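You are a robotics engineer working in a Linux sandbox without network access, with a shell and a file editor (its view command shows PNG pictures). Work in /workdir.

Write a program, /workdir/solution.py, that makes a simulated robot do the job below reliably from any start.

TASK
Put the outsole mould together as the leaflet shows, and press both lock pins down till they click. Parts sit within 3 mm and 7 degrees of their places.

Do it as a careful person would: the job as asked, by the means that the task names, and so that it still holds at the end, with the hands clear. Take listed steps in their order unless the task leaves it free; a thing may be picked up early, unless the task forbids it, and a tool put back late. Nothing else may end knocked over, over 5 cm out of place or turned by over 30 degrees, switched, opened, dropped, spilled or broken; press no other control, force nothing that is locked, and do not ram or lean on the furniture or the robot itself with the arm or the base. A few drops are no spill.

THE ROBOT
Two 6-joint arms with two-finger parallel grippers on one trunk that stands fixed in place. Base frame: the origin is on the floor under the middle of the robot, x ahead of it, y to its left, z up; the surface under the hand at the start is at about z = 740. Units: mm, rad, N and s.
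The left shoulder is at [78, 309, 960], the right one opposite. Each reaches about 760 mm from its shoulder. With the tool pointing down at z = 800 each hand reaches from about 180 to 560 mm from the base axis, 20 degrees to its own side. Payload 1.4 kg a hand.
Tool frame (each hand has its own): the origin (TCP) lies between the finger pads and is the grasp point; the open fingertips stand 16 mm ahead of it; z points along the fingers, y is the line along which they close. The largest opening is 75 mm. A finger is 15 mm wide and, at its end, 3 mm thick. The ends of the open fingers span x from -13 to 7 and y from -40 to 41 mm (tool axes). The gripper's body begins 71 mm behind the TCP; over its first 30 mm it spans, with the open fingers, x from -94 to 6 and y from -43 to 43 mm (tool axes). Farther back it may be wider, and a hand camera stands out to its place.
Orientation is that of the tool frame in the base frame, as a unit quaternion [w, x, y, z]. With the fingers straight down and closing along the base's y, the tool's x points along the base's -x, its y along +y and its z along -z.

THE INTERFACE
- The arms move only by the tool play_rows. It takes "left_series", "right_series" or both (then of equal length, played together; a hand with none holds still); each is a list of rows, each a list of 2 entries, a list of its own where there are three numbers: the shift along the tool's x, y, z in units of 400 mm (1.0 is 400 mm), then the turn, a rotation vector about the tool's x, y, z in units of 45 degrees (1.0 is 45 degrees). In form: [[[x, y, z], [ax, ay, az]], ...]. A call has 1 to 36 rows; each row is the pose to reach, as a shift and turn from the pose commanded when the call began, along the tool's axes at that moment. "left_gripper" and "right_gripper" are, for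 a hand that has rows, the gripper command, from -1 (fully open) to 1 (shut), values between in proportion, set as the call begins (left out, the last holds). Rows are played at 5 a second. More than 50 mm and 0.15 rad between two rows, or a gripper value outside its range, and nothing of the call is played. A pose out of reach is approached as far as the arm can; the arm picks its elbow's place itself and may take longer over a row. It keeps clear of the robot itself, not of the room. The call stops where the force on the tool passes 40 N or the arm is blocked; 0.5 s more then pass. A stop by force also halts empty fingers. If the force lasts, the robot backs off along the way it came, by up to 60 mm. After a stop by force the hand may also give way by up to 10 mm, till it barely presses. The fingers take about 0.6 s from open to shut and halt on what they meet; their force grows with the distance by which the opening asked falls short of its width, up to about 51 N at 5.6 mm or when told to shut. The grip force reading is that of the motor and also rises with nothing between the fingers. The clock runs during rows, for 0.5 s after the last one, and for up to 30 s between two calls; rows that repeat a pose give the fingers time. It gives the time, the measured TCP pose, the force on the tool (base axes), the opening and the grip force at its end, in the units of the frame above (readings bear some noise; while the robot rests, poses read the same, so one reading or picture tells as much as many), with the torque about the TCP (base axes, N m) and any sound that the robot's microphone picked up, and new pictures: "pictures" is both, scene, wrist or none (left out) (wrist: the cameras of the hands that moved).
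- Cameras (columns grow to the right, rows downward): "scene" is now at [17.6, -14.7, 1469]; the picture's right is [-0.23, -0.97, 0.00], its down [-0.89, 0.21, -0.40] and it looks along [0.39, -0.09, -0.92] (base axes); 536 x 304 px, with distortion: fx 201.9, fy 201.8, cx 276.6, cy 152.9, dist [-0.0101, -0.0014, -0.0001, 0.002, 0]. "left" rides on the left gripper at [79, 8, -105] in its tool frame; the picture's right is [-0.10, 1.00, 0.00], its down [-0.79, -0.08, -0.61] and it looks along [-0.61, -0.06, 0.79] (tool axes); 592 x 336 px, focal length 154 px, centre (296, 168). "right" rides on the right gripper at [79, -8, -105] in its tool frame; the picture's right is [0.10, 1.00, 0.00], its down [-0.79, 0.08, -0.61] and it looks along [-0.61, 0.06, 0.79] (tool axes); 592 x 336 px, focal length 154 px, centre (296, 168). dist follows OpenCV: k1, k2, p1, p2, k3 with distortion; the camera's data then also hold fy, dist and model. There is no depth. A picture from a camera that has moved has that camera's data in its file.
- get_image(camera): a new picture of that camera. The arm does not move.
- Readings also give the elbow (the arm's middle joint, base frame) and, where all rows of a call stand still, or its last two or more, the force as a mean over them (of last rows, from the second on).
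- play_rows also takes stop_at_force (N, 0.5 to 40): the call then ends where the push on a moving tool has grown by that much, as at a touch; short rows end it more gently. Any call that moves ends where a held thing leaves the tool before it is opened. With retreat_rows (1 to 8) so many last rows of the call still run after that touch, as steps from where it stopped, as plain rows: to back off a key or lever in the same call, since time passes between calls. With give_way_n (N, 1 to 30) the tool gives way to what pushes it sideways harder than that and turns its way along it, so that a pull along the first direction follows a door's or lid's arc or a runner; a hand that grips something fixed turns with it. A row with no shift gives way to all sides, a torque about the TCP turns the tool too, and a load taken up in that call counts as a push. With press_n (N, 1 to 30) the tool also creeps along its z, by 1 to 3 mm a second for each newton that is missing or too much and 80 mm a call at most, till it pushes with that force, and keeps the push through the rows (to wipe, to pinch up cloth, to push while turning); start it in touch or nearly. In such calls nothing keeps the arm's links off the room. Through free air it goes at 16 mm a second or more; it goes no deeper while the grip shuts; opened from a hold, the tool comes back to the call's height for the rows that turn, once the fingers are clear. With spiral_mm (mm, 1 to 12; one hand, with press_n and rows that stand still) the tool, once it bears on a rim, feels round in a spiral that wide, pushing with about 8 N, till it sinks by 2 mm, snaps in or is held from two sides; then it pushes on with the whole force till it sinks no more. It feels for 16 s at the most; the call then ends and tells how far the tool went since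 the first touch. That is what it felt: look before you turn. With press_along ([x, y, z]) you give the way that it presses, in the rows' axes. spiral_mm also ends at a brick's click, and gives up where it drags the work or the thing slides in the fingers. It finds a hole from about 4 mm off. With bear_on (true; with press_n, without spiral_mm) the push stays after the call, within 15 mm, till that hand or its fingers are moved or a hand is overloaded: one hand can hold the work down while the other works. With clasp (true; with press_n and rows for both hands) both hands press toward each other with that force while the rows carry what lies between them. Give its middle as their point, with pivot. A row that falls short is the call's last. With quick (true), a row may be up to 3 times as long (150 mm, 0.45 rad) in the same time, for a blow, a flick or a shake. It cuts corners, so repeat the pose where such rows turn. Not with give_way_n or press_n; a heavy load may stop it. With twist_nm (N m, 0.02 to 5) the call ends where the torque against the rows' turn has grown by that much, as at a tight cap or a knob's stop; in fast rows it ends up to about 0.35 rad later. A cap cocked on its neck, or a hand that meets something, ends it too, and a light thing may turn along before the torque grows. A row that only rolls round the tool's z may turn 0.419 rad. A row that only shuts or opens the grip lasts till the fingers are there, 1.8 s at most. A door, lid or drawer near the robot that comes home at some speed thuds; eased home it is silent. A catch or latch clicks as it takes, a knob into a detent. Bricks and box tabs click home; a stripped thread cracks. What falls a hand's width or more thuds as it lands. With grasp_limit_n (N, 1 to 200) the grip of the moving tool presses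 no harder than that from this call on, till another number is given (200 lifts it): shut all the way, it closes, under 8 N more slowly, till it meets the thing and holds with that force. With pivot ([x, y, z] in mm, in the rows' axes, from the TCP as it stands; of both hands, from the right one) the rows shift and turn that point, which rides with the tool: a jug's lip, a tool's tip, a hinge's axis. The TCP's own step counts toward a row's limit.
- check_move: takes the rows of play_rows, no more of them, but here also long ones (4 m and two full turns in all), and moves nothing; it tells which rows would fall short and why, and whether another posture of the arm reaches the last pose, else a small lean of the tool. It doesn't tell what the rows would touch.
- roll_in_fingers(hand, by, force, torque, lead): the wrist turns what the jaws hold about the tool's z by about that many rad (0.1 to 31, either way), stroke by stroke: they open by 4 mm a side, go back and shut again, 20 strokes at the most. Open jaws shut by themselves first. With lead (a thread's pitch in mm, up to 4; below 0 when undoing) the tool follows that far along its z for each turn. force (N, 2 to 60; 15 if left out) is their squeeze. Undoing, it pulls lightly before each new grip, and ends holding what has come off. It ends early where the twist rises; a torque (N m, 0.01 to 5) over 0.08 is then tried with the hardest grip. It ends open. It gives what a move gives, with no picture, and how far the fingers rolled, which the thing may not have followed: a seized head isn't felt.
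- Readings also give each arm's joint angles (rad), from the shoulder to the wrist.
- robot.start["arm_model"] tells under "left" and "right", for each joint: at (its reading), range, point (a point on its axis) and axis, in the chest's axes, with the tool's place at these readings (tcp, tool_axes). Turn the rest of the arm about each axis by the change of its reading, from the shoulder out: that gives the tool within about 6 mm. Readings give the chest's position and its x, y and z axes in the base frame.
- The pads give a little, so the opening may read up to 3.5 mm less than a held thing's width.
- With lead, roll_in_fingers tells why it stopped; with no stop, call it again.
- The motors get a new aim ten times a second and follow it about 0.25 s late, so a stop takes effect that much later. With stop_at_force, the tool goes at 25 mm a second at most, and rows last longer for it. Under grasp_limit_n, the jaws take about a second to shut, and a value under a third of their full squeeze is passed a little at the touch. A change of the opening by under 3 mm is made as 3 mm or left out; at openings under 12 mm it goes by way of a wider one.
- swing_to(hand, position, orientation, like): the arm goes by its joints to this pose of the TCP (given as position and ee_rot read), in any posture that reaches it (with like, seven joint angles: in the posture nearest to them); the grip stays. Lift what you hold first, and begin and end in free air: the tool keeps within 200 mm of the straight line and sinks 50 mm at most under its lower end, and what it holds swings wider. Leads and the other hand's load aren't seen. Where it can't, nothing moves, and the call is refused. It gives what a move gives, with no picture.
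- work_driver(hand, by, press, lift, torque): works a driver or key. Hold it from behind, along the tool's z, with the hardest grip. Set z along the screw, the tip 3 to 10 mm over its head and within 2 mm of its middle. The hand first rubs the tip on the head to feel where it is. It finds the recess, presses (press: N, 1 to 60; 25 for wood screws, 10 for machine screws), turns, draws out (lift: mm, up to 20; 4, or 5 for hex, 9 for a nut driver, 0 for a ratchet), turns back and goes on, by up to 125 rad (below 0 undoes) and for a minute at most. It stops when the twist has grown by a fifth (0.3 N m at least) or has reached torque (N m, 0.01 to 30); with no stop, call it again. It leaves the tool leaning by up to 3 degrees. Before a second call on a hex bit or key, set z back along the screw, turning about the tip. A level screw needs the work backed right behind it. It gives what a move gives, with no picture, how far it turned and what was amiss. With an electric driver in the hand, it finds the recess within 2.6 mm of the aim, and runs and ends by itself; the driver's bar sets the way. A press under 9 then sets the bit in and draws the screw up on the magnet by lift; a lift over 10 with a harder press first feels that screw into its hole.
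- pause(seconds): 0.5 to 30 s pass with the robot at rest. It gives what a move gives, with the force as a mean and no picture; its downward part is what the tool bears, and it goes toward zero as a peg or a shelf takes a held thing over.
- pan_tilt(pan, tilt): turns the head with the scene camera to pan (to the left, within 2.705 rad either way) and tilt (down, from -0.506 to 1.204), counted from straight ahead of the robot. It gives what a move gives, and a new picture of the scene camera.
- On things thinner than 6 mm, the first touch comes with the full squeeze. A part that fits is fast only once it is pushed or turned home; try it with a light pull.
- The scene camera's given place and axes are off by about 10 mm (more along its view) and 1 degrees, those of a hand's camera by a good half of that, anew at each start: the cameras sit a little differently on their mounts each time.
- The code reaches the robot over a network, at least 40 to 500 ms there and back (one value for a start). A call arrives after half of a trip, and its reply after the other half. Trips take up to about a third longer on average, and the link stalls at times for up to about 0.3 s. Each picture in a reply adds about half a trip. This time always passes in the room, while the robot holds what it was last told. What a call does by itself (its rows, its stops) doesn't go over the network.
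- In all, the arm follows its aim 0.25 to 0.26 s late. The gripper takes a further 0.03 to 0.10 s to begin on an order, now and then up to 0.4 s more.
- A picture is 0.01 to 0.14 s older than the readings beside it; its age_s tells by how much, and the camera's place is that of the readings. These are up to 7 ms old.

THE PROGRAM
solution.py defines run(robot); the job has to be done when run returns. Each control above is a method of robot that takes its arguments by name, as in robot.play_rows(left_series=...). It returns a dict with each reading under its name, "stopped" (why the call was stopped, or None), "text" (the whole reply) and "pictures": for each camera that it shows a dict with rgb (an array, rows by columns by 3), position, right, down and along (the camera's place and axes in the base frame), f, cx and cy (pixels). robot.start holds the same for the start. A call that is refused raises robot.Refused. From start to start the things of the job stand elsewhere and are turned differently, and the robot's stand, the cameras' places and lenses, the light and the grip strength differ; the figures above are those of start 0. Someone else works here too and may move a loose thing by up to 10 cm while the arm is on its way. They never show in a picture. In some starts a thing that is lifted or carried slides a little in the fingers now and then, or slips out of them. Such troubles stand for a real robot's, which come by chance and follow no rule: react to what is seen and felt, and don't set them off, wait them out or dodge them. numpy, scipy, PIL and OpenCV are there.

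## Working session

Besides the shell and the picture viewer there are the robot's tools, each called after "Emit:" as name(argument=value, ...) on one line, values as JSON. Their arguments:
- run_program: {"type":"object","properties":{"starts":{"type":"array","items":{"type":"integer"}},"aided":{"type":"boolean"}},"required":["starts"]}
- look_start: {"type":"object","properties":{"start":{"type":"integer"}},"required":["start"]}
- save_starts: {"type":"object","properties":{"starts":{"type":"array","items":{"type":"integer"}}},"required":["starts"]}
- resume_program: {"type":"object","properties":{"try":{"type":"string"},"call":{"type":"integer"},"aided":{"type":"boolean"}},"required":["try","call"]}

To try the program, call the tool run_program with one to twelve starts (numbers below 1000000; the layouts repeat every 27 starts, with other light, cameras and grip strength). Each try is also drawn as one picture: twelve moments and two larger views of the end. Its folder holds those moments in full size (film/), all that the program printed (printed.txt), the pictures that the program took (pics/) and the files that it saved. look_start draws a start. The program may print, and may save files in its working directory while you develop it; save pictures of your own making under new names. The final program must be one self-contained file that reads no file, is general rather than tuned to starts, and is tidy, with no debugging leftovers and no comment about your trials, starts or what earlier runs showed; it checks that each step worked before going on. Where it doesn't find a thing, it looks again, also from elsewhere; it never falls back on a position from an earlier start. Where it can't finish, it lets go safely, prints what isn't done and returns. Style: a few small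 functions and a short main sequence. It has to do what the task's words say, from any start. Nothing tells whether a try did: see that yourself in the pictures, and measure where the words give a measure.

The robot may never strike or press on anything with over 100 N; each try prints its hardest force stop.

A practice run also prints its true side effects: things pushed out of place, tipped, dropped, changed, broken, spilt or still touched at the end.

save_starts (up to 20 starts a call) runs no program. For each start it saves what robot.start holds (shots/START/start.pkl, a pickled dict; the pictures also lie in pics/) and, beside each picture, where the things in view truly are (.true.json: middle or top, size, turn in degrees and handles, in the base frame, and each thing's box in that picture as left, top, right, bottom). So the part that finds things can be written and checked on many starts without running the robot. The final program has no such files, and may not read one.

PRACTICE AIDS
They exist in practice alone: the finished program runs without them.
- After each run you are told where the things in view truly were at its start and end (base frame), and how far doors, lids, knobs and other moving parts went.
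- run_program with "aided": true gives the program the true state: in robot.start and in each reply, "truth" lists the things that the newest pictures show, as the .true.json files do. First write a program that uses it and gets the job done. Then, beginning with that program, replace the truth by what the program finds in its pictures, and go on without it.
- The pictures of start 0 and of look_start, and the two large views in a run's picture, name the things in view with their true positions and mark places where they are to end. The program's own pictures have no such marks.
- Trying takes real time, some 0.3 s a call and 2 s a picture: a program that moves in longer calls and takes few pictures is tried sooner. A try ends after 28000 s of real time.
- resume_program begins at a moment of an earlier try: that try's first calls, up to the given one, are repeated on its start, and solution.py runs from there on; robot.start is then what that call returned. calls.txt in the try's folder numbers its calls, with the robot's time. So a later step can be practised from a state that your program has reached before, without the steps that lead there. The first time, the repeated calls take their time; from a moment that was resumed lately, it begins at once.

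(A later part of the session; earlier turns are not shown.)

```bash
cd /workdir && ls && wc -l src/*.py && cat src/80_skills.py
```

```text
__pycache__
cal1.py
cal2.py
cal3.py
ch.py
core.py
cr.py
d1.txt
d2.txt
dev
dry.py
e.py
ed.py
fing.py
fitbase.py
gp.py
kin.py
kk.py
lg.sh
mk.sh
mont.py
ortho.py
par.sh
pics
pl.py
rect.py
replay.py
res.py
rp.py
runs
shots
sn.py
solution.py
src
start0
t1.py
t10.py
t11.py
t12.py
t13.py
t14.py
t15.py
t16.py
t17.py
t18.py
t19.py
t2.py
t20.py
t21.py
t22.py
t23.py
t24.py
t25.py
t3.py
t4.py
t5.py
t6.py
t7.py
t8.py
t9.py
tr.py
trk.py
v
  153 src/10_geometry.py
  176 src/20_shapes.py
  194 src/30_vision.py
  273 src/40_filter.py
  168 src/50_arm.py
  236 src/60_cell.py
  145 src/70_plan.py
  374 src/80_skills.py
   29 src/90_main.py
 1748 total


# ---------------------------------------------------------------- picking and fitting

# A seat is a place on another part. The part meets it entry mm higher up. half is half the width of
# what goes in, or below zero that of a hole which goes over a peg. Along x, apart points away from a
# neighbour, and snug to the end of the pocket against which the part is to lie. feel scales the lean
# and the drag with which the part seeks its way in; a rounded tip needs little of them. A lock pin's
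# place is where it first catches, and it is centred when it is still short mm above that.
Seat = collections.namedtuple('Seat', 'name on place entry half apart snug feel short', defaults=(0, 0, 1, 0))
SEATS = [
    Seat('stamp', 'base', (STAMP_X, 0, 15.5), 7.5, 5.6),
    Seat('arch', 'base', (np.mean(PLATE_X['arch']), 0, POCKET_FLOOR), 13.5, -6.8),
    Seat('heel', 'base', (np.mean(PLATE_X['heel']), 0, POCKET_FLOOR), 5, 22, -1, -1),
    Seat('ball', 'base', (np.mean(PLATE_X['ball']), 0, POCKET_FLOOR), 5, 28, 1),
    Seat('toe', 'base', (np.mean(PLATE_X['toe']), 0, POCKET_FLOOR), 5, 28, 1, 1),
    Seat('filler', 'heel', (0, 0, 16), 8, -3.2, 0, -1),
    Seat('guide pin', 'base', (GUIDE_X, 0, 12), 16, 4.9),
    Seat('guide pin', 'base', (-GUIDE_X, 0, 12), 16, 4.9),
    Seat('frame', 'base', (0, 0, BASE_TOP), 40, -5.6),
    Seat('lid', 'base', (0, 0, 50), 18, -5.6),
    Seat('vent', 'lid', (VENT_X[1], 0, 0.5), 7.5, 3.1),
    Seat('vent', 'lid', (VENT_X[0], 0, 0.5), 7.5, 3.1),
    Seat('bush', 'lid', (BUSH_X, 0, 0.5), 7.5, 4.8),
    Seat('lock pin', 'lid', (LOCK_X, 0, -16), 24, 3.4, feel=0.3, short=14),
    Seat('lock pin', 'lid', (-LOCK_X, 0, -16), 24, 3.4, feel=0.3, short=14)]
LOCKED_TIP = 16
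ALONG_X, ALONG_Y = np.eye(3)[:2]
AT_GRIP = np.array([0.5, 0.4, 0.3, 0.7 * DEG, 0.7 * DEG, 2 * DEG])
IN_HAND = np.array([0.1, 0.1, 0.1, 0.3 * DEG, 0.1 * DEG, 0.2 * DEG])
AT_RELEASE = np.array([1.5, 1.5, 2, 2.5 * DEG, 2.5 * DEG, 1.5 * DEG])
IN_SEAT = np.array([0.6, 0.6, 0.2, 0.003, 0.003, 0.006])
PUSH = 3.5


def entering(seat, goal, way, lean, shift):
    """The pose of a part that leans towards a way with its low edge at the seat's mouth, shifted from there."""
    pivot = goal[:3, 3] + seat.half * way + seat.entry * UP
    return pose(pivot + shift, rotation(np.cross(UP, way) * lean)) @ pose(-pivot) @ raised(goal, seat.entry)


def clicked(sounds):
    return 'snap' in sounds or 'click' in sounds


class Fitter(Cell):
    """Picks parts up and fits them."""

    def __init__(self, robot):
        super().__init__(robot)
        self.fitted, self.locked = {}, set()

    def place_of(self, seat):
        return self.named(seat.on)[0].pose @ pose(seat.place)

    def home_in(self, arm, target, tolerance, looks=3):
        """Moves and looks until the tool stands this near to the pose that target gives."""
        def miss():
            return norm(twist_between(arm.tool(), target())[:3] * (1, 1, 0.4))

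        for _ in range(looks):
            for _ in range(4):
                arm.glide(target())
                if miss() < tolerance or miss() > 9:
                    break
            self.look(arm)
            if miss() < tolerance + 0.5:
                break
        if miss() > 6:
            raise Trouble(f'something is in the way of the {arm.name} hand')

    def pick(self, thing, hold):
        arm, turn = hold.arm, inverse(thing.pose) @ hold.start

        def tool(height):
            return raised(thing.pose @ turn @ hold.grip, height)

        self.travel(arm, tool(35), hold.opening)
        if self.look(arm).shares[thing] < 0.4:
            self.suspects.add(thing)
            raise Trouble(f'the {thing.name} is not where it was')
        self.home_in(arm, lambda: tool(18), 1.5)
        self.home_in(arm, lambda: tool(0), 1.2, 2)
        arm.grip(0)
        if abs(arm.width + 1 - hold.width) > 4 or arm.width < EMPTY:
            arm.grip(max(arm.width + 10, hold.opening))
            self.doubt(thing, AT_RELEASE)
            raise Trouble(f'the {thing.name} is not between the fingers')
        thing.pose = thing.pose @ turn
        self.hand_over(thing, arm)
        off = thing.pose @ hold.grip
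        thing.pose = pose((0, -off[1, 3], 0)) @ thing.pose
        self.doubt(thing, AT_GRIP * (1 + 6 * norm(turn[:2, 2])))
        self.look(arm)
        arm.glide(raised(arm.tool(), 30))
        self.check_load(arm)

    def check_load(self, arm):
        """Sees whether the held part has slid down or swung between the pads."""
        view, thing = self.picture(arm), arm.load
        slide = np.r_[0.4 * arm.tool()[2, :3], 0, 0, 0]
        swing = carried_twist(pose((0, 0, 10)), thing.pose) @ (0, 0, 0, 0, 0.5 * DEG, 0)
        slip = np.c_[slide, swing, np.diag(IN_HAND)]
        self.doubt(thing, slip)
        share = self.look(arm, view).shares[thing]
        for scale in (4, 12) if 0 <= share < 0.75 else ():
            before = self.covariance.copy()
            self.doubt(thing, scale * slip)
            if self.observe(view, [thing], least=max(0.6, share + 0.2))[1]:
                break
            self.covariance = before

    def ways_in(self, arm, seat, goal):
        """The directions in which the held part may be drawn into its seat, each with its lean; the best first.

        Where the seat is round they lie along the camera's view, in which places are least well known.
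        """
        grip, found = inverse(arm.load.pose), []
        line = unit(np.cross((goal @ grip)[:3, 1], UP)) if seat.name in (*ROUND, 'arch') else ALONG_Y

        def cost(way, lean):
            tools = np.array([entering(seat, goal, way, lean, way * along - 2 * UP) @ grip for along in (-8, 3)])
            return arm.strain(tools).max() - 5 * min(hand_clearance(tools, {arm.width}, self.standing()), 0)

        full = math.copysign(min(12 * DEG, 1.75 / abs(seat.half)), seat.half) * seat.feel
        for way in (line, -line):
            found.append(min(((cost(way, full * share) + 12 * (1 - share), way, full * share) for share in (1, 0.7, 0.4)),
                             key=lambda option: option[0]))
        found.sort(key=lambda option: option[0])
        return [option[1:] for option in found if option[0] <= found[0][0] + 8]

    def feel_in(self, arm, seat, goal, way, lean, aside):
        """Leans the held part, draws its low edge over the seat until it catches, and rights it."""
        back, apart = -min(abs(seat.half) + 3.5, 8) * seat.feel, seat.apart * ALONG_X

        def tool(along, up, leaning=1, gap=0):
            shift = way * along + np.cross(UP, way) * aside + UP * up + apart * gap
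            return entering(seat, goal, way, lean * leaning, shift) @ inverse(arm.load.pose)

        if norm(twist_between(arm.tool(), tool(back, 12))[:2]) > 25:
            self.travel(arm, tool(back, 28, gap=4))
            self.check_load(arm)
        arm.glide(tool(back, 13, gap=4))
        arm.settle_aim()
        self.check_load(arm)
        self.home_in(arm, lambda: tool(back, 3, gap=4), 1, 2)
        down, drag = -PUSH * UP - 1.5 * apart, 0.6 * PUSH * way * seat.feel
        arm.urge([(tool(back, 2), -apart, 2 + 2 * abs(seat.apart)), (tool(back, -1), down, 3), (tool(3 * seat.feel, -2), down + drag, 12)])
        arm.urge([(arm.tool(), down + drag, 1), (tool(0, -3, 0), down + 0.5 * drag, 5), (tool(0, -5, 0), -PUSH * UP, 3)])

    def sink(self, arm, seat, goal):
        """Pushes the held part down into its seat, rocking it where it sticks; tells whether it went in."""
        thing, goal, depth = arm.load, raised(goal, seat.short), seat.entry - seat.short

        def offset():
            return thing.where()[:3, 3] - goal[:3, 3]

        def tool(shift, turn=0):
            return pose(shift) @ goal @ pose(axes=rot_z(turn)) @ inverse(thing.pose)

        for _ in range(8):
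            height = offset()[2]
            if norm(offset()[:2]) > 6 or height < 0.5:
                break
            arm.urge([(arm.tool(), -PUSH * UP, 1), (tool(UP * max(height - 12, -2)), -PUSH * UP, 6)])
            if offset()[2] > max(height - 3, 1):
                height = offset()[2]
                arm.urge([(tool(1.5 * way + UP * (height - 1), way[0] * DEG), 2.5 * (way - UP), 4)
                          for way in (ALONG_Y, -ALONG_Y, ALONG_X, -ALONG_X)] + [(tool(UP * (height - 3)), -PUSH * UP, 4)])
                if offset()[2] > height - 3:
                    break
        arm.settle_aim()
        self.doubt(thing, IN_HAND)
        self.look(arm)
        return norm(offset()[:2]) < 6 and offset()[2] < max(depth - 10, depth / 2)

    def catch(self, arm, goal):
        """Feels for the middle of the lid's play with the held lock pin, and lowers the pin there till it catches.

        A pin that catches off centre jerks the lid, which throws the vents out.
        """
        pin = arm.load

        def tool(spot, height):
            return pose((*spot[:2], goal[2, 3] + height), goal[:3, :3]) @ inverse(pin.pose)

        for _ in range(3):
            middle = pin.where()[:3, 3]
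            for way in (ALONG_X, ALONG_Y):
                ends = []
                for side in (way, -way):
                    arm.urge([(tool(middle + 4 * side, 9), 2 * side, 5), (tool(middle + 4 * side, 9), 2 * side, 1)])
                    ends.append(moved(pin.where(), 7 * UP))
                middle += way * (np.mean(ends, 0) - middle)
            arm.creep(tool(middle, 7), moved(pin.pose, 7 * UP), 0.4)
            arm.glide(tool(middle, -1), 2)
            arm.urge([(tool(middle, -2), -2 * UP, 4)])
            arm.settle_aim()
            if pin.where()[2, 3] > goal[2, 3] - 5:
                break
            arm.glide(tool(middle, 9))

    def insert(self, arm, seat, goal):
        for (way, lean), aside in zip(itertools.cycle(self.ways_in(arm, seat, goal)), (0, 0, 1.5, -1.5, -1.5, 1.5)):
            goal = pose(self.place_of(seat)[:3, 3], goal[:3, :3])
            self.feel_in(arm, seat, goal, way, lean, aside * (not seat.apart))
            if self.sink(arm, seat, goal):
                if seat.snug:
                    arm.urge([(arm.tool(), 0 * UP, 1), (pose(3 * seat.snug * ALONG_X) @ arm.tool(), seat.snug * ALONG_X, 4)])
                    arm.settle_aim()
                if seat.short:
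                    self.catch(arm, goal)
                return
            arm.glide(raised(arm.tool(), goal[2, 3] + seat.entry + 8 - arm.load.where()[2, 3]))
        raise Trouble(f'the {seat.name} does not go in')

    def put_down(self, arm, where):
        def tool(height):
            return raised(where, height) @ inverse(arm.load.pose)

        self.travel(arm, tool(20))
        arm.settle_aim()
        self.check_load(arm)
        arm.urge([(tool(0), np.zeros(3), 5), (tool(-1.5), -1.5 * UP, 3)])
        arm.settle_aim()

    def release(self, arm):
        thing = arm.load
        self.hand_over(thing, None)
        arm.grip(min(arm.width + 8, OPEN))
        self.doubt(thing, AT_RELEASE)
        arm.glide(raised(arm.tool(), 30))
        arm.settle_aim()
        if 0 <= self.look(arm).shares[thing] < 0.3:
            self.fallen.add(thing.name)
            self.suspects.add(thing)

    def recover(self):
        """Gets the working hand empty and clear after a step that failed."""
        arm, thing = self.arm, self.arm.load
        arm.read(arm.robot.pause(seconds=1))
        if thing and arm.width < EMPTY:
            self.hand_over(thing, None)
            self.fallen.add(thing.name)
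            self.forget(thing)
        arm.settle_aim()
        arm.glide(raised(arm.tool(), max(110 - arm.tool()[2, 3], 10)))
        if arm.load:
            rest = pose(axes=thing.where()[:3, :3])
            rest = pose(axes=rot_z(heading(rest))) if rest[2, 2] > 0.8 else rest
            spots = list(free_spots(self, thing, raised(rest, -moved(rest, thing.corners)[:, 2].min())))
            if not spots:
                raise Trouble(f'there is no room to put the {thing.name} down')
            self.put_down(arm, min(spots, key=lambda where: arm.strain(where @ inverse(thing.pose))))
            self.release(arm)

    def plan(self, thing, seat):
        """The hold for the next leg of a part's way to a seat; a like seat or the table may serve for a new grip."""
        start, goal = Site(self, thing, thing.pose), Site(self, thing, self.place_of(seat), seat)
        hold = first_hold(start, [], goal)
        if not hold or hold.cost > 12:
            twins = [Site(self, thing, self.place_of(twin), twin) for twin in SEATS if twin.name == seat.name
                     and twin is not seat and twin not in self.fitted and seat.name in RACK_SEATS]
            hold = first_hold(start, twins, goal)
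            if not hold or seat.name not in RACK_SEATS:
                rest = rests(thing.name)[-1 if thing.name in RACK_SEATS else 0]
                hold = first_hold(start, [Site(self, thing, where) for where in free_spots(self, thing, rest)], goal)
        if not hold:
            raise Trouble(f'no hand can take the {thing.name}')
        return hold

    def is_seated(self, thing, seat):
        """Looks from above, too, to tell whether a part lies in its seat."""
        share = self.look_at(moved(thing.pose, UP * thing.prisms[0].top), 130 + thing.extent[0] / 2).shares[thing]
        twist = twist_between(self.place_of(seat), thing.pose)
        turned = thing.name not in ROUND and abs(twist[5]) > 6 * DEG
        high = 4 if thing.name == 'lock pin' else 2.2
        return share > 0.2 and norm(twist[:2]) < 3.2 and twist[2] < high and thing.pose[2, 2] > math.cos(6 * DEG) and not turned

    def press(self, pin):
        """Presses a lock pin with the shut fingertips, harder and harder; tells whether it is home."""
        def tool(axes, tip):
            top = moved(pin.pose, UP * pin.prisms[0].top)
            return pose((*top[:2], tip + pin.prisms[0].top) - axes @ FINGERTIP, axes)

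        options = [(arm, hand_axes(math.atan2(*(pin.pose[:3, 3] - arm.root()[:3, 3])[1::-1]), pitch * DEG), pitch)
                   for arm in self.arms for pitch in range(10, 50, 5)]
        arm, axes, _ = min(options, key=lambda option: option[0].strain(tool(option[1], 50)) + option[2] / 5)
        self.travel(arm, tool(axes, pin.pose[2, 3] + 20), 0)
        arm.settle_aim()
        self.look(arm)
        self.home_in(arm, lambda: tool(axes, pin.pose[2, 3] + 5), 1)
        arm.heard, home, force = '', tool(axes, LOCKED_TIP + 4), 0
        with contextlib.suppress(Trouble):
            arm.urge([(home, 0 * UP, 8)])
            while force < 50 and not clicked(arm.heard):
                arm.urge([(home, -force * UP, 1), (home, -(force + 5) * UP, 5)])
                force += 5
            arm.urge([(home, -force * UP, 1), (home, 0 * UP, 1 + force // 3)])
        arm.settle_aim()
        arm.glide(tool(axes, 55))
        if clicked(arm.heard):
            pin.pose = raised(pin.pose, LOCKED_TIP - pin.pose[2, 3])
        self.doubt(pin, np.array([0.5, 0.5, 4, 0.02, 0.02, 0]))
        self.look(arm)
        return clicked(arm.heard) or pin.pose[2, 3] < LOCKED_TIP + 2

    def loose(self, names):
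        return [thing for thing in self.things if thing.name in names and thing not in self.fitted.values()]

    def locate(self, seat):
        """Finds the part for a seat afresh, as it may have been moved or mistaken for a like one."""
        def nearest():
            return min(self.loose([seat.name]), key=lambda thing: norm(thing.pose[:2, 3] - self.place_of(seat)[:2, 3]))

        doubtful = self.suspects | ({nearest()} if self.loose([seat.name]) else set())
        for thing in self.loose([seat.name for seat in SEATS]):
            on_table = moved(thing.pose, thing.corners)[:, 2].min() < 5
            if thing in doubtful and on_table or thing in self.suspects and thing.name in self.fallen:
                self.forget(thing)
        self.survey(self.missing)
        for _ in range(3):
            self.survey([seat.name])
            if self.loose([seat.name]):
                return nearest()
            for thing in self.loose(LOOSE['green'] if seat.name in LOOSE['green'] else []):
                self.forget(thing)
        raise Trouble(f'the {seat.name} is not to be found')

    def bring(self, seat):
        """Takes the part for a seat there, or one leg of the way."""
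        thing = self.locate(seat)
        hold = self.plan(thing, seat)
        self.pick(thing, hold)
        if hold.seat:
            self.insert(hold.arm, hold.seat, hold.goal)
        else:
            self.put_down(hold.arm, hold.goal)
        self.release(hold.arm)
        if hold.seat is seat and self.is_seated(thing, seat):
            self.fitted[seat] = thing
            if seat.name != 'lock pin':
                thing.pose = self.place_of(seat)
                self.doubt(thing, IN_SEAT, afresh=True)

    def fit(self, seat):
        for _ in range(8):
            try:
                self.bring(seat)
            except Trouble:
                self.recover()
            if seat in self.fitted:
                return
        raise Trouble(f'the {seat.name} is not in its place')

    def mend(self):
        """Looks whether the parts in the lid are still there, and puts back any that was shaken out."""
        for seat in SEATS:
            if seat.on == 'lid' and seat.name != 'lock pin':
                thing = self.fitted[seat]
                self.doubt(thing, AT_RELEASE)
                if not (self.is_seated(thing, seat) or self.is_seated(thing, seat)):
                    self.fallen.add(thing.name)
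                    self.forget(self.fitted.pop(seat))
                    self.fit(seat)

    def lock(self, seat):
        for _ in range(3):
            try:
                if self.press(self.fitted[seat]):
                    return self.locked.add(seat)
            except Trouble:
                self.recover()
        raise Trouble('a lock pin does not click')
```

```bash
cd /workdir && cat src/50_arm.py src/90_main.py
```

```text
# ---------------------------------------------------------------- moving an arm

STICKING = np.array([4, 16, 13, 10, 7, 5]) / 1000
STIFFNESS = np.array([80, 80, 80, 10, 10, 10]) * 1000
LEVERS = np.array([450, 450, 350, 240, 170, 100])
OPEN, EMPTY = 75, 1.5
FINGERTIP = np.array([7, 0, 16])


class Arm(ArmModel):
    """Moves an arm in its joints' terms, leading each joint by what its friction holds back."""

    def __init__(self, robot, name):
        super().__init__(name, robot.start)
        self.robot, self.aim, self.heard = robot, self.angles, ''
        self.leads = np.array([-STICKING, STICKING])
        self.rest = np.array([0.6 * self.side, 0, 0.3, 1.2, 0, 0])

    def solve(self, tools):
        """The joint readings at which the tool truly has these poses."""
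        angles = joint_angles(inverse(self.root()) @ tools)
        return angles - self.bias(angles if angles.ndim == 1 else self.angles)

    def nearest(self, tool):
        return np.clip(self.solve(tool), JOINT_LOW + 0.03, JOINT_HIGH - 0.03)

    def strain(self, tools):
        """How awkward these poses are for the arm; infinite where they are out of reach."""
        angles = self.solve(tools)
        room = np.minimum(angles - JOINT_LOW, JOINT_HIGH - angles)
        stretch = np.maximum(-0.3 - angles[..., 2], 0) / 0.25
        cost = (0.1 / np.maximum(room, 0.01)).sum(-1) + 0.7 * np.square(angles[..., 4:]).sum(-1) + stretch ** 2
        return np.where(room.min(-1) > 0.07, cost, np.inf)

    def play(self, aims, width=None, **options):
        """Plays rows through these joint aims."""
        aims = [aim for start, end in zip([self.aim, *aims], aims) for aim in self.sweep(start, end)]
        while len(aims) > 36:
            self.play(aims[:36], width)
            aims = aims[36:]
        start = inverse(chain(self.aim)[0])
        steps = [start @ chain(aim)[0] for aim in aims]
        options[self.name + '_series'] = [[list(step[:3, 3] / 400), list(rotation_vector(step[:3, :3]) / (45 * DEG))]
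                                          for step in steps]
        if width is not None:
            options[self.name + '_gripper'] = float(np.clip(1 - 2 * width / OPEN, -1, 1))
        try:
            reply = self.robot.play_rows(**options)
        except self.robot.Refused as refusal:
            raise Trouble(f'the {self.name} arm refused a move: {refusal}') from None
        self.read(reply)
        self.heard += str(reply.get('heard', ''))
        self.aim = self.angles if reply['stopped'] else np.array(aims[-1])
        if reply['stopped'] or 'out of reach' in reply['text']:
            self.settle_aim()
            raise Trouble(f"the {self.name} arm fell short: {reply['stopped'] or 'out of reach'}")
        if self.load and self.width < EMPTY:
            raise Trouble(f'the {self.load.name} slipped out of the fingers')
        return reply

    def settle_aim(self):
        """Makes the pose at which the arm stands its commanded pose."""
        tool = self.shoulder @ chain(self.angles)[0]
        turn = np.roll(Rotation.from_matrix(tool[:3, :3]).as_quat(), 1)
        with contextlib.suppress(self.robot.Refused):
            reply = self.robot.swing_to(hand=self.name, position=list(tool[:3, 3]), orientation=list(turn))
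            self.aim = self.angles
            self.read(reply)

    def sweep(self, start, end, step=35):
        """Joint aims that lead evenly from start to end."""
        poses = [chain(angles)[0] for angles in np.linspace(start, end, 5)]
        twists = np.array([twist_between(a, b) for a, b in zip(poses, poses[1:])])
        count = 4 * max(norm(twists[:, :3], axis=1).max() / step, norm(twists[:, 3:], axis=1).max() / 0.12)
        return list(np.linspace(start, end, int(count) + 2)[1:])

    def line(self, start, end, step):
        """Joint aims that keep the tool on the straight line between two poses."""
        twist = twist_between(start, end)
        count = int(max(norm(twist[:3]) / step, norm(twist[3:]) / 0.07)) + 1
        return [self.nearest(nudged(start, twist * (k + 1) / count)) for k in range(count)]

    def loading(self, angles, force, point):
        """How far the aims must lead the joints for a point of the hand to exert this force."""
        push = force @ self.root()[:3, :3]
        return np.r_[push, np.cross(chain(angles)[0][:3, :3] @ point, push)] @ jacobian(angles) / STIFFNESS

    def led(self, path):
        """The aims that lead each joint along a path against its friction and the load, and the share of each lead."""
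        def bearing(angles):
            return self.loading(angles, self.load.weight * UP, self.load.pose[:3, 3]) if self.load else 0

        low, high = self.leads
        share, aims = np.clip((self.aim - self.angles - bearing(self.angles) - low) / (high - low), 0, 1), []
        for last, angles in zip([self.angles, *path], path):
            share = np.clip(share + (angles - last) * LEVERS, 0, 1)
            aims.append(angles + bearing(angles) + low + share * (high - low))
        return aims, share

    def follow(self, path, width=None):
        """Moves along a path through free air and learns the leads from what is missing at its end."""
        aims, share = self.led(path + path[-1:])
        self.play(aims, width)
        missing = path[-1] - self.angles
        if np.abs(missing).max() < 0.025:
            self.leads += 0.3 * np.clip(missing, -0.01, 0.01) * [share == 0, share == 1]
            self.leads = np.clip(self.leads, np.outer((-2, 0.1), STICKING), np.outer((-0.1, 2), STICKING))

    def glide(self, tool, step=8):
        self.follow(self.line(self.tool(), tool, step))

    def creep(self, tool, point, tolerance):
        """Brings a point of the hand level with its place in a tool pose, against whatever drags at it."""
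        self.glide(tool, 2)
        for _ in range(10):
            if norm((moved(tool, point) - moved(self.tool(), point))[:2]) < tolerance:
                break
            self.play([self.aim + self.nearest(tool) - self.angles] * 2)

    def urge(self, steps):
        """Goes through steps of (tool pose, force, rows), loading the joints so that the load or fingertip pushes thus."""
        path, loads, start, before = [], [], self.tool(), np.zeros(3)
        point = self.load.pose[:3, 3] if self.load else FINGERTIP
        for tool, force, rows in steps:
            for share in np.arange(1, rows + 1) / rows:
                path.append(self.nearest(nudged(start, twist_between(start, tool) * share)))
                loads.append(self.loading(path[-1], before + (force - before) * share, point))
            start, before = tool, force
        return self.play(list(np.add(self.led(path)[0], loads)))

    def grip(self, width, **options):
        return self.play([self.aim] * 5, width, **options)


# ---------------------------------------------------------------- keeping clear of things

@functools.lru_cache(maxsize=None)
def gripper_points(width):
    """Rows of a point on the hand, in the tool's frame, and the room that it needs."""
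    points = []
    for z in (16, 13, 9, 4, -3, -11, -22, -34, -45, -56):
        back = np.interp(z, (-56, -34, 13, 16), (-55, -42.6, -12.8, -8))
        thick = np.interp(z, (-50, -11, 14), (24, 7.4, 3.1))
        room = np.interp(z, (-56, 13), (6, 1))
        for x in np.linspace(back, 7, int((7 - back) / 8) + 2):
            points += [(x, side * (width / 2 + y), z, room) for side in (-1, 1) for y in (0, thick)]
    points += [(x, y, z, 8) for x in np.linspace(-94, 6, 8) for y in np.linspace(-43, 43, 7) for z in (-71, -101)]
    points += [(x, y, -105, 24) for x in (25, 50, 79) for y in (-14, 14)]
    return np.array(points + [(-44, 0, -135, 50), (-44, 0, -175, 60)])


def clearance(points, room, things):
    """The least spare room between these points and the table or any of the things."""
    least = (points[..., 2] - room).min()
    room = np.broadcast_to(room, points.shape[:-1])
    for thing in things:
        local = moved(inverse(thing.pose), points)
        near = (np.abs(local - thing.middle) < thing.extent + room[..., None] + 25).all(-1)
        if near.any():
            least = min(least, *((prism.distance(local[near]) - room[near]).min() for prism in thing.prisms))
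    return least


def hand_clearance(tools, widths, things):
    points = np.vstack([gripper_points(round(width)) for width in widths])
    return clearance(np.array([moved(tool, points[:, :3]) for tool in tools]), points[:, 3], things)


# ---------------------------------------------------------------- the job

LOCKS = [seat for seat in SEATS if seat.name == 'lock pin']


def assemble(cell):
    cell.get_ready()
    for seat in SEATS:
        cell.fit(seat)
    cell.mend()
    for seat in LOCKS:
        cell.lock(seat)
    cell.mend()


def run(robot):
    cell = Fitter(robot)
    try:
        assemble(cell)
    except Trouble as trouble:
        unfitted = [seat.name for seat in SEATS if seat not in cell.fitted]
        print(f'Not finished, as {trouble}. Not in place: {", ".join(unfitted) or "nothing"}. '
              f'Lock pins not pressed home: {len(LOCKS) - len(cell.locked)}.')
        with contextlib.suppress(Trouble):
            cell.recover()
    with contextlib.suppress(Trouble):
        cell.park(cell.arm)
```

```bash
cd /workdir && cat src/60_cell.py src/70_plan.py
```

```text
# ---------------------------------------------------------------- looking and finding

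LOOSE = {'green': ['heel', 'arch', 'ball', 'toe'], 'pale': ['frame', 'lid'], 'brown': ['stocked rack', 'filler'],
         'yellow': ['stamp', 'bush'], 'red': ['lock pin'], 'copper': ['vent'], 'steel': ['guide pin']}
SURVEY = [(-300, -80), (-400, -170), (-380, 100), (-200, 110), (-100, -170),
          (220, -140), (380, -50), (280, 110), (60, 90)]
ON_TABLE = np.array([3, 3, 0.2, 0.003, 0.003, 0.08])
IN_RACK = np.array([2, 2, 0.5, 0.01, 0.01, 0])
ON_A_PART = np.array([3, 3, 2.5, 0.12, 0.12, 0.08])


class Cell(World):
    """The robot at the table: it travels, looks and finds the parts."""

    def __init__(self, robot):
        super().__init__([Arm(robot, 'right'), Arm(robot, 'left')])
        self.arm, self.eyes, self.leads = self.arms[0], [], []
        self.missing = [*LOOSE['green'], *LOOSE['pale'], *LOOSE['brown'], 'stamp', 'lock pin', 'lock pin']
        self.fallen, self.suspects = set(), set()
        self.add('next workplace', pose((-645, 0, 0)), np.zeros(6))

    def named(self, name):
        return [thing for thing in self.things if thing.name == name]

    def standing(self, but=None):
        return [thing for thing in self.things if not thing.holder and thing is not but]

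    def path_clearance(self, arm, path, width):
        tools = [arm.root() @ chain(angles + arm.bias(arm.angles))[0] for angles in path]
        least = min(hand_clearance(tools, {width, arm.width}, self.standing()), min(tool[2, 3] for tool in tools) - 50)
        if arm.load:
            points = np.array([moved(tool @ arm.load.pose, arm.load.corners[::3]) for tool in tools])
            least = min(least, clearance(points, np.array(3), self.standing()))
        return least

    def travel(self, arm, tool, width=None):
        """Goes up, across and down to a pose, no higher than is needed to keep clear of everything."""
        if arm is not self.arm:
            self.park(self.arm)
            self.arm = arm
        start, routes = arm.tool(), []
        for height, pull in itertools.product((0, 20, 45, 75, 110, 150), (0, 0.3, 0.7)):
            level = max(start[2, 3], tool[2, 3]) + height
            above = [raised(end, level - end[2, 3]) for end in (start, tool)]
            first, last = (arm.nearest(end) for end in above)
            middle = (first + last) / 2
            middle[1:4] += pull * (arm.rest - middle)[1:4]
            path = [first] + arm.sweep(first, middle, 12) + arm.sweep(middle, last, 12)
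            routes.append((self.path_clearance(arm, path, width or arm.width), above, first, middle, last))
            if routes[-1][0] > 22:
                break
        room, above, first, middle, last = max(routes, key=lambda route: route[0] - route[1][0][2, 3] / 50)
        if room < 0:
            raise Trouble(f'the {arm.name} hand has no free way')
        arm.follow([*arm.line(start, above[0], 20), first, *arm.sweep(first, middle), *arm.sweep(middle, last), last,
                    last, *arm.line(above[1], tool, 12)], width)

    def park(self, arm):
        if norm(arm.angles - arm.rest) > 0.1:
            self.travel(arm, arm.tool(arm.rest))

    def picture(self, arm):
        reply = arm.play([arm.aim], pictures='wrist')
        self.age(arm)
        return View(arm, reply['pictures'][arm.name])

    def look(self, arm, view=None):
        """Takes a picture and fits to it all that is known and near."""
        view = view or self.picture(arm)
        things = [thing for thing in self.things if thing.prisms[0].tone
                  and norm(thing.where()[:3, 3] - view.camera[:3, 3]) < 300 + 2 * thing.extent[0]]
        view.shares = dict.fromkeys(self.things, -1)
        if things:
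            shares, kept = self.observe(view, things, least=0.62)
            if not kept:
                self.doubt((arm, 'wobble'), 3 * ARM_ERRORS['wobble'])
                shares, _ = self.observe(view, things)
            view.shares.update(zip(things, shares))
        for thing, share in view.shares.items():
            if share > 0.5:
                self.suspects.discard(thing)
            elif 0 <= share < 0.15:
                self.suspects.add(thing)
        return view

    def look_at(self, point, distance, arms=None):
        """Looks at a point from the best place near this distance, and not from where it did lately."""
        point, options = np.array(point, float), []
        for arm in arms or self.arms:
            outward = math.atan2(*(point - arm.root()[:3, 3])[1::-1])
            for turn, pitch, farther in itertools.product((0, -25, 25, -55, 55), range(-30, 51, 10), (0, 40, 100, 180)):
                axes = hand_axes(outward + turn * DEG, pitch * DEG)
                eye = point - axes @ (-0.29, 0, 0.956) * (distance + farther)
                tool = pose(eye - axes @ (79, 0, -105), axes)
                again = sum(norm(eye - before) < 60 and norm(point - aim) < 30 for before, aim in self.eyes[-12:])
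                cost = farther / 50 + ((pitch + 10) / 35) ** 2 + (arm is not self.arm) + 2 * again
                options.append((cost + arm.strain(tool), arm, tool, eye))
        round_it = point + np.array([(0, 0, 0), (22, 0, -6), (-22, 0, -6), (0, 22, -6), (0, -22, -6)])
        others = [thing for thing in self.standing() if clearance(point[None] * (1, 1, 0) + 15 * UP, np.zeros(1), [thing]) > 0]
        options = [(cost + hidden(round_it, eye, others) @ (6, 1, 1, 1, 1), arm, tool, eye)
                   for cost, arm, tool, eye in sorted(options, key=lambda option: option[0])[:120] if cost < np.inf]
        for _, arm, tool, eye in sorted(options, key=lambda option: option[0]):
            if hand_clearance([tool], {OPEN}, self.standing()) > 12:
                self.eyes.append((eye, point))
                self.travel(arm, tool, OPEN)
                return self.look(arm)
        raise Trouble('no hand can look there')

    def find_mould(self, arm):
        """Finds the fixed base and learns the arm's errors from a few views of it."""
        for aside in (0, 60, -60):
            self.travel(arm, pose((-40 * arm.side + aside, -100, 240), hand_axes((90 - 15 * arm.side) * DEG, 15 * DEG)))
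            view = self.picture(arm)
            if self.find_fingers(view) > 0.5 and self.find_base(view):
                break
        else:
            raise Trouble(f'the {arm.name} camera does not find the base')
        views = []
        for x, y, z, yaw, pitch in ((20, -100, 190, 15, 40), (100, -70, 150, -15, 20), (110, -130, 130, 55, 25),
                                    (40, -110, 120, 0, 30)):
            tool = pose((-arm.side * x, y, z), hand_axes((90 - arm.side * yaw) * DEG, pitch * DEG))
            if arm.strain(tool) < np.inf:
                self.travel(arm, tool)
                views.append(self.picture(arm))
                self.observe(views[-1], [self.base, None])
        return views

    def find_leaflet(self, views):
        turns = np.arange(-24, 25) * DEG
        score, foot = views[0].search('leaflet foot', pose((0, 160, 0)), (0, 160), 160, turns, [self.base], views[1:])[0]
        if score < 0.1:
            raise Trouble('the leaflet is not to be seen')
        self.add('leaflet', foot @ pose(axes=rot_x(75 * DEG)), np.zeros(6))

    def get_ready(self):
        """Finds the mould with each hand, what stands in the way, and the parts."""
        right, left = self.arms
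        self.park(left)
        views = self.find_mould(right)
        self.add('robot', right.root() @ inverse(right.shoulder), np.zeros(6))
        self.find_leaflet(views + self.find_mould(left))
        self.survey(self.missing)

    def recognise(self, view, names, spot, radius):
        """The name and pose of the part that fits best near the spot, if any does."""
        fits = [(1.05, None, None)]
        for name in set(names):
            for rest in rests(name)[:1 + (name in self.fallen)]:
                turns = [0] if name in ROUND and rest[2, 2] > 0.5 else np.arange(0, 360, 5) * DEG
                matches = view.search(name, pose(spot) @ rest, spot, radius, turns, self.standing())
                for _ in range(4):
                    if matches and matches[0][0] > 0.15:
                        score, where = matches[0]
                        thing = self.add(name, where, ON_A_PART if spot[2] else ON_TABLE)
                        fits.append((min(0.25 + score / 2, 0.65) + self.observe(view, [thing], least=2)[0][0], name, where))
                        self.remove(thing)
                        matches = [match for match in matches if norm(twist_between(where, match[1])[3:]) > 0.6]
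        return max(fits, key=lambda fit: fit[0])[1:]

    def forget(self, thing):
        """Counts a part as missing, to be looked for first where it was."""
        self.note(moved(thing.where(), thing.middle)[:2], [thing.name], 300 if thing.extent[0] > 100 else 160)
        self.missing.append(thing.name)
        self.remove(thing)

    def note(self, spot, names, distance):
        self.leads.append({'spot': spot, 'names': names, 'distance': distance, 'looks': 0})

    def stock_rack(self, view, where):
        """Expects the small parts in the rack's seats; the rack counts as found only if the bush is seen there."""
        things = [self.add('rack', where, ON_TABLE)]
        self.observe(view, things)
        for name, seats in RACK_SEATS.items():
            depth = 20 if name == 'guide pin' else 7
            things += [self.add(name, things[0].pose @ pose((x, 0, RACK_TOP - depth)), IN_RACK) for x in seats]
        if self.observe(view, self.named('bush'))[0][0] < 0.45:
            self.missing.append('stocked rack')
            for thing in things:
                self.remove(thing)

    def ground(self, view, spot):
        """The point on top of a thing, or on the table, on which a part lies that appears at this spot."""
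        for height in range(LID_TOP, 0, -1):
            point = np.c_[view.shadow(np.array([(*spot, 8)]), height + 8), height]
            if clearance(point - 0.5 * UP, np.zeros(1), self.standing()) < 0:
                return point[0]
        return np.r_[spot, 0]

    def follow_blobs(self, view, aim):
        """Recognises the missing things that are near enough in this view, and notes the rest for a closer look."""
        for tone, kinds in LOOSE.items():
            blobs = view.blobs(tone, self.standing()) if set(kinds) & set(self.missing) else []
            for area, spot in sorted(blobs, key=lambda blob: -blob[0]):
                names = [name for name in kinds if (name in self.missing or tone == 'green')
                         and 0.25 < area / cv2.contourArea(np.float32(SHAPES[name][0].outline)) < 12]
                if clearance(np.array([(*spot, 9)]), np.array(8), self.standing()) < 0:
                    names = [name for name in names if name in self.fallen]
                if not set(names) & set(self.missing):
                    continue
                large = area > 2500 and tone != 'green'
                ground = self.ground(view, spot) if set(names) & self.fallen else np.r_[spot, 0]
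                spot = ground[:2]
                near = norm(ground - view.camera[:3, 3]) < (380 if large else 230) or norm(spot - aim) < 25
                name, where = self.recognise(view, names, ground, 60 if large else 16) if near else (None, None)
                if name in self.missing:
                    self.missing.remove(name)
                    if name == 'stocked rack':
                        self.stock_rack(view, where)
                    else:
                        self.observe(view, [self.add(name, where, ON_A_PART if ground[2] else ON_TABLE)])
                if (not name or name in self.missing) and all(norm(spot - lead['spot']) > 25 for lead in self.leads):
                    self.note(spot, names, 300 if large else 160)

    def survey(self, wanted):
        """Looks over the table until none of the wanted parts is missing; tells whether that came about."""
        spots = list(SURVEY)
        while set(wanted) & set(self.missing):
            leads = [lead for lead in self.leads if lead['looks'] < 3 and set(lead['names']) & set(self.missing) & set(wanted)
                     and (lead['distance'] > 200 or self.named('rack'))
                     and all(norm(lead['spot'] - moved(thing.pose, thing.middle)[:2]) > 20 for thing in self.standing())]
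            if leads:
                lead = min(leads, key=lambda lead: 1000 * lead['looks'] + norm(lead['spot'] - self.arm.tool()[:2, 3]))
                lead['looks'] += 1
                spot, distance = lead['spot'], lead['distance']
            elif spots:
                spot, distance = np.array(spots.pop(0)), 280
            else:
                break
            try:
                self.follow_blobs(self.look_at((*spot, 12), distance), spot)
            except Trouble:
                continue
        self.leads = []
        return not set(wanted) & set(self.missing)


# ---------------------------------------------------------------- choosing a grip

FINGER_CORNERS = np.array([(7, 0, 16), (-8, 0, 16), (-12.8, 0, 13), (-42.6, 0, -34)])
HANDLES = {'heel': (0, 1), 'lid': (1,), 'lock pin': (0, 1)}
PAD = np.array([0, 0, 12])
Grips = collections.namedtuple('Grips', 'tools widths costs')
Hold = collections.namedtuple('Hold', 'cost arm grip width opening start goal seat')


def closing_lines(prism):
    """Middle, heading, width and cost of the lines along which the fingers meet two opposite faces."""
    loops = [prism.outline] + [hole for hole in prism.holes if np.ptp(hole) > 30]
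    starts, ends = np.vstack(loops), np.vstack([np.roll(loop, -1, 0) for loop in loops])
    moments = cv2.moments(np.float32(prism.outline))
    centre = np.array([moments['m10'], moments['m01']]) / moments['m00']
    for yaw, offset in itertools.product(np.arange(0, 180, 5) * DEG, (0, -4, 4, -10, 10, -18, 18, -26, 26)):
        ahead, across = rot_z(yaw)[:2, :2].T
        before, after = (starts - centre) @ ahead - offset, (ends - centre) @ ahead - offset
        k = (before > 0) != (after > 0)
        points = starts[k] + (ends - starts)[k] * (before[k] / (before - after)[k])[:, None]
        slants = np.arcsin(np.abs(unit((ends - starts)[k]) @ across)) / DEG
        order = np.argsort(points @ across)
        for first, second in {(0, 1), (len(order) - 2, len(order) - 1), (0, len(order) - 1)} if k.any() else ():
            pair = order[[first, second]]
            middle, width = points[pair].mean(0), norm(np.diff(points[pair], axis=0))
            if slants[pair].max() < 16 and width < 64:
                yield middle, yaw, width, np.square(slants[pair] / 10).sum() + norm(middle - centre) / 15


@functools.lru_cache(maxsize=None)
def grips(name):
    """All the ways to hold a part, as poses of the tool in its frame."""
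    found = []
    for prism in [SHAPES[name][k] for k in HANDLES.get(name, (0,))]:
        lines = [((0, 0), 0, 2 * prism.outline[0, 0], 0)] if name in ROUND else closing_lines(prism)
        overlaps = [overlap for overlap in (6.5, 8.3, 10.5, 14, 18) if overlap < prism.top - prism.bottom - 1.5][-3:]
        for (middle, yaw, width, cost), pitch in itertools.product(lines, np.arange(-45, 56, 5) * DEG):
            for turn, overlap in itertools.product((0,) if name in ROUND else (0, math.pi), overlaps):
                axes = hand_axes(yaw + turn, pitch)
                corners = FINGER_CORNERS @ axes.T
                place = np.r_[middle - (axes @ (-1, 0, 16 - overlap / 2))[:2], prism.top - overlap - corners[:, 2].min()]
                found.append((pose(place, axes), width, cost + 15 / overlap))
        if name in ROUND:
            heights = np.arange(max((prism.bottom + prism.top) / 2, prism.top - 12), prism.bottom + 5, -12)
            for pitch, pad in itertools.product(np.arange(40, 141, 5) * DEG, ((1, 0, 13), (-4, 0, 12), (-1, 0, 9.5))):
                for axes, height in itertools.product((hand_axes(0, pitch), hand_axes(0, -pitch)), heights):
                    cost = 2 + pad[2] / 5 + (SHAPES[name][0].top - height) / 30
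                    found.append((pose(UP * height - axes @ pad, axes), lines[0][2], cost))
    return Grips(*(np.array(column) for column in zip(*found)))


class Site:
    """What it costs each arm to hold a thing at one place, for each grip and each stance that it allows.

    A round part allows any turn about its axis. A lying rod may also be taken askew, as the pads swivel
    it into line. Collisions are looked for only when a stance is about to be chosen.
    """

    def __init__(self, cell, thing, where, seat=None):
        self.arms, self.grips, self.seat = cell.arms, grips(thing.name), seat
        self.obstacles, self.checked = cell.standing(but=thing) + [Thing(thing.name, where)], set()
        spins = np.arange(0, 360, 15) * DEG if thing.name in ROUND else [0]
        self.tools = np.array([where @ pose(axes=rot_z(spin)) for spin in spins]) @ self.grips.tools[:, None]
        lying = abs(where[2, 2]) < 0.3
        swivels = np.array([0, -20, 20, -40, 40] if lying and where is thing.pose else [0]) * DEG
        self.tools = np.hstack([swivelled(self.tools, swivel) for swivel in swivels])
        swivel, width = np.abs(np.repeat(swivels, len(spins))), self.grips.widths[:, None]
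        self.openings = width / np.cos(swivel) + 18 * np.tan(swivel) + (6 if seat else 12)
        pitch = np.arctan2(-self.tools[..., 2, 0], -self.tools[..., 2, 2]) / DEG
        tilt = np.abs(self.tools[..., 2, 1])
        usable = (tilt < (0.55 if lying else 0.15)) & (np.abs(pitch - 5) < 62) & ((swivel == 0) | (width < 12))
        awkward = (pitch / 30) ** 2 + (tilt / 0.2) ** 2 + 3 * (swivel > 0) + (swivel / 0.35) ** 2
        self.costs = np.full((len(self.arms), *usable.shape), np.inf)
        for costs, arm in zip(self.costs, self.arms):
            above = raised(self.tools[usable], 10 + (seat.entry if seat else 15))
            costs[usable] = np.maximum(arm.strain(self.tools[usable]), arm.strain(above)) + awkward[usable]
        self.least = self.costs.min(2)

    def stance(self, arm, grip):
        """The thing's pose as it lies in the fingers in the best stance, and the opening that this takes."""
        best = self.costs[arm, grip].argmin()
        return self.tools[grip, best] @ inverse(self.grips.tools[grip]), self.openings[grip, best]

    def is_free(self, arm, grip):
        best = self.costs[arm, grip].argmin()
        if (grip, best) not in self.checked:
            self.checked.add((grip, best))
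            tools = [raised(self.tools[grip, best], height) for height in (0, 10, 20, 35)]
            if hand_clearance(tools, {self.openings[grip, best]}, self.obstacles) < 0:
                self.costs[:, grip, best] = np.inf
                self.least[:, grip] = self.costs[:, grip].min(1)
        return self.costs[arm, grip, best] < np.inf

    def cheapest(self, onward):
        """The free arm and grip that cost least here and onward, and that cost."""
        while True:
            costs = self.least + onward
            arm, grip = np.unravel_index(costs.argmin(), costs.shape)
            if costs[arm, grip] == np.inf or self.is_free(arm, grip):
                return arm, grip, costs[arm, grip]


def swivelled(tools, angle):
    """The tool poses turned about the upright line through their pads."""
    pads, turned = tools[..., :3, 3] + tools[..., :3, :3] @ PAD, pose(axes=rot_z(angle)) @ tools
    turned[..., :3, 3] += pads - pads @ rot_z(angle).T
    return turned


def first_hold(start, stopovers, goal):
    """The first hold on the cheapest way from start to goal by two stopovers at most, or None."""
    sites = [goal, *stopovers]
    while True:
        holding = np.array([site.least for site in sites])
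        left, onward = np.r_[0, np.full(len(stopovers), np.inf)], []
        for _ in range(3 if stopovers else 1):
            onward.append(holding + start.grips.costs + left[:, None, None])
            left = np.minimum(left, (holding + onward[-1].min(0)).min((1, 2)) + 1)
        here, holds = start, []
        for costs in reversed(onward):
            arm, grip, cost = here.cheapest(costs.min(0))
            there = sites[costs[:, arm, grip].argmin()]
            if cost == np.inf and here is start:
                return None
            if cost == np.inf or not there.is_free(arm, grip):
                break
            pick_up, opening = here.stance(arm, grip)
            holds.append(Hold(cost, start.arms[arm], start.grips.tools[grip], start.grips.widths[grip], opening,
                              pick_up, there.stance(arm, grip)[0], there.seat))
            here = there
            if here is goal:
                return holds[0]


def free_spots(cell, thing, rest):
    """Poses in which the thing could be put down on the table, resting thus and with room round it."""
    for x, y, turn in itertools.product(range(-280, 281, 70), (-220, -165, -110, -40), np.arange(0, 360, 30) * DEG):
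        where = pose((x, y, 0), rot_z(turn)) @ rest
        corners = moved(where, thing.corners)
        if turn and thing.name in ROUND and rest[2, 2] > 0.5 or corners[:, 1].min() < -255:
            continue
        if clearance(corners * (1, 1, 0) + 20 * UP, np.array(19), cell.standing(thing)) > 0:
            yield where
```

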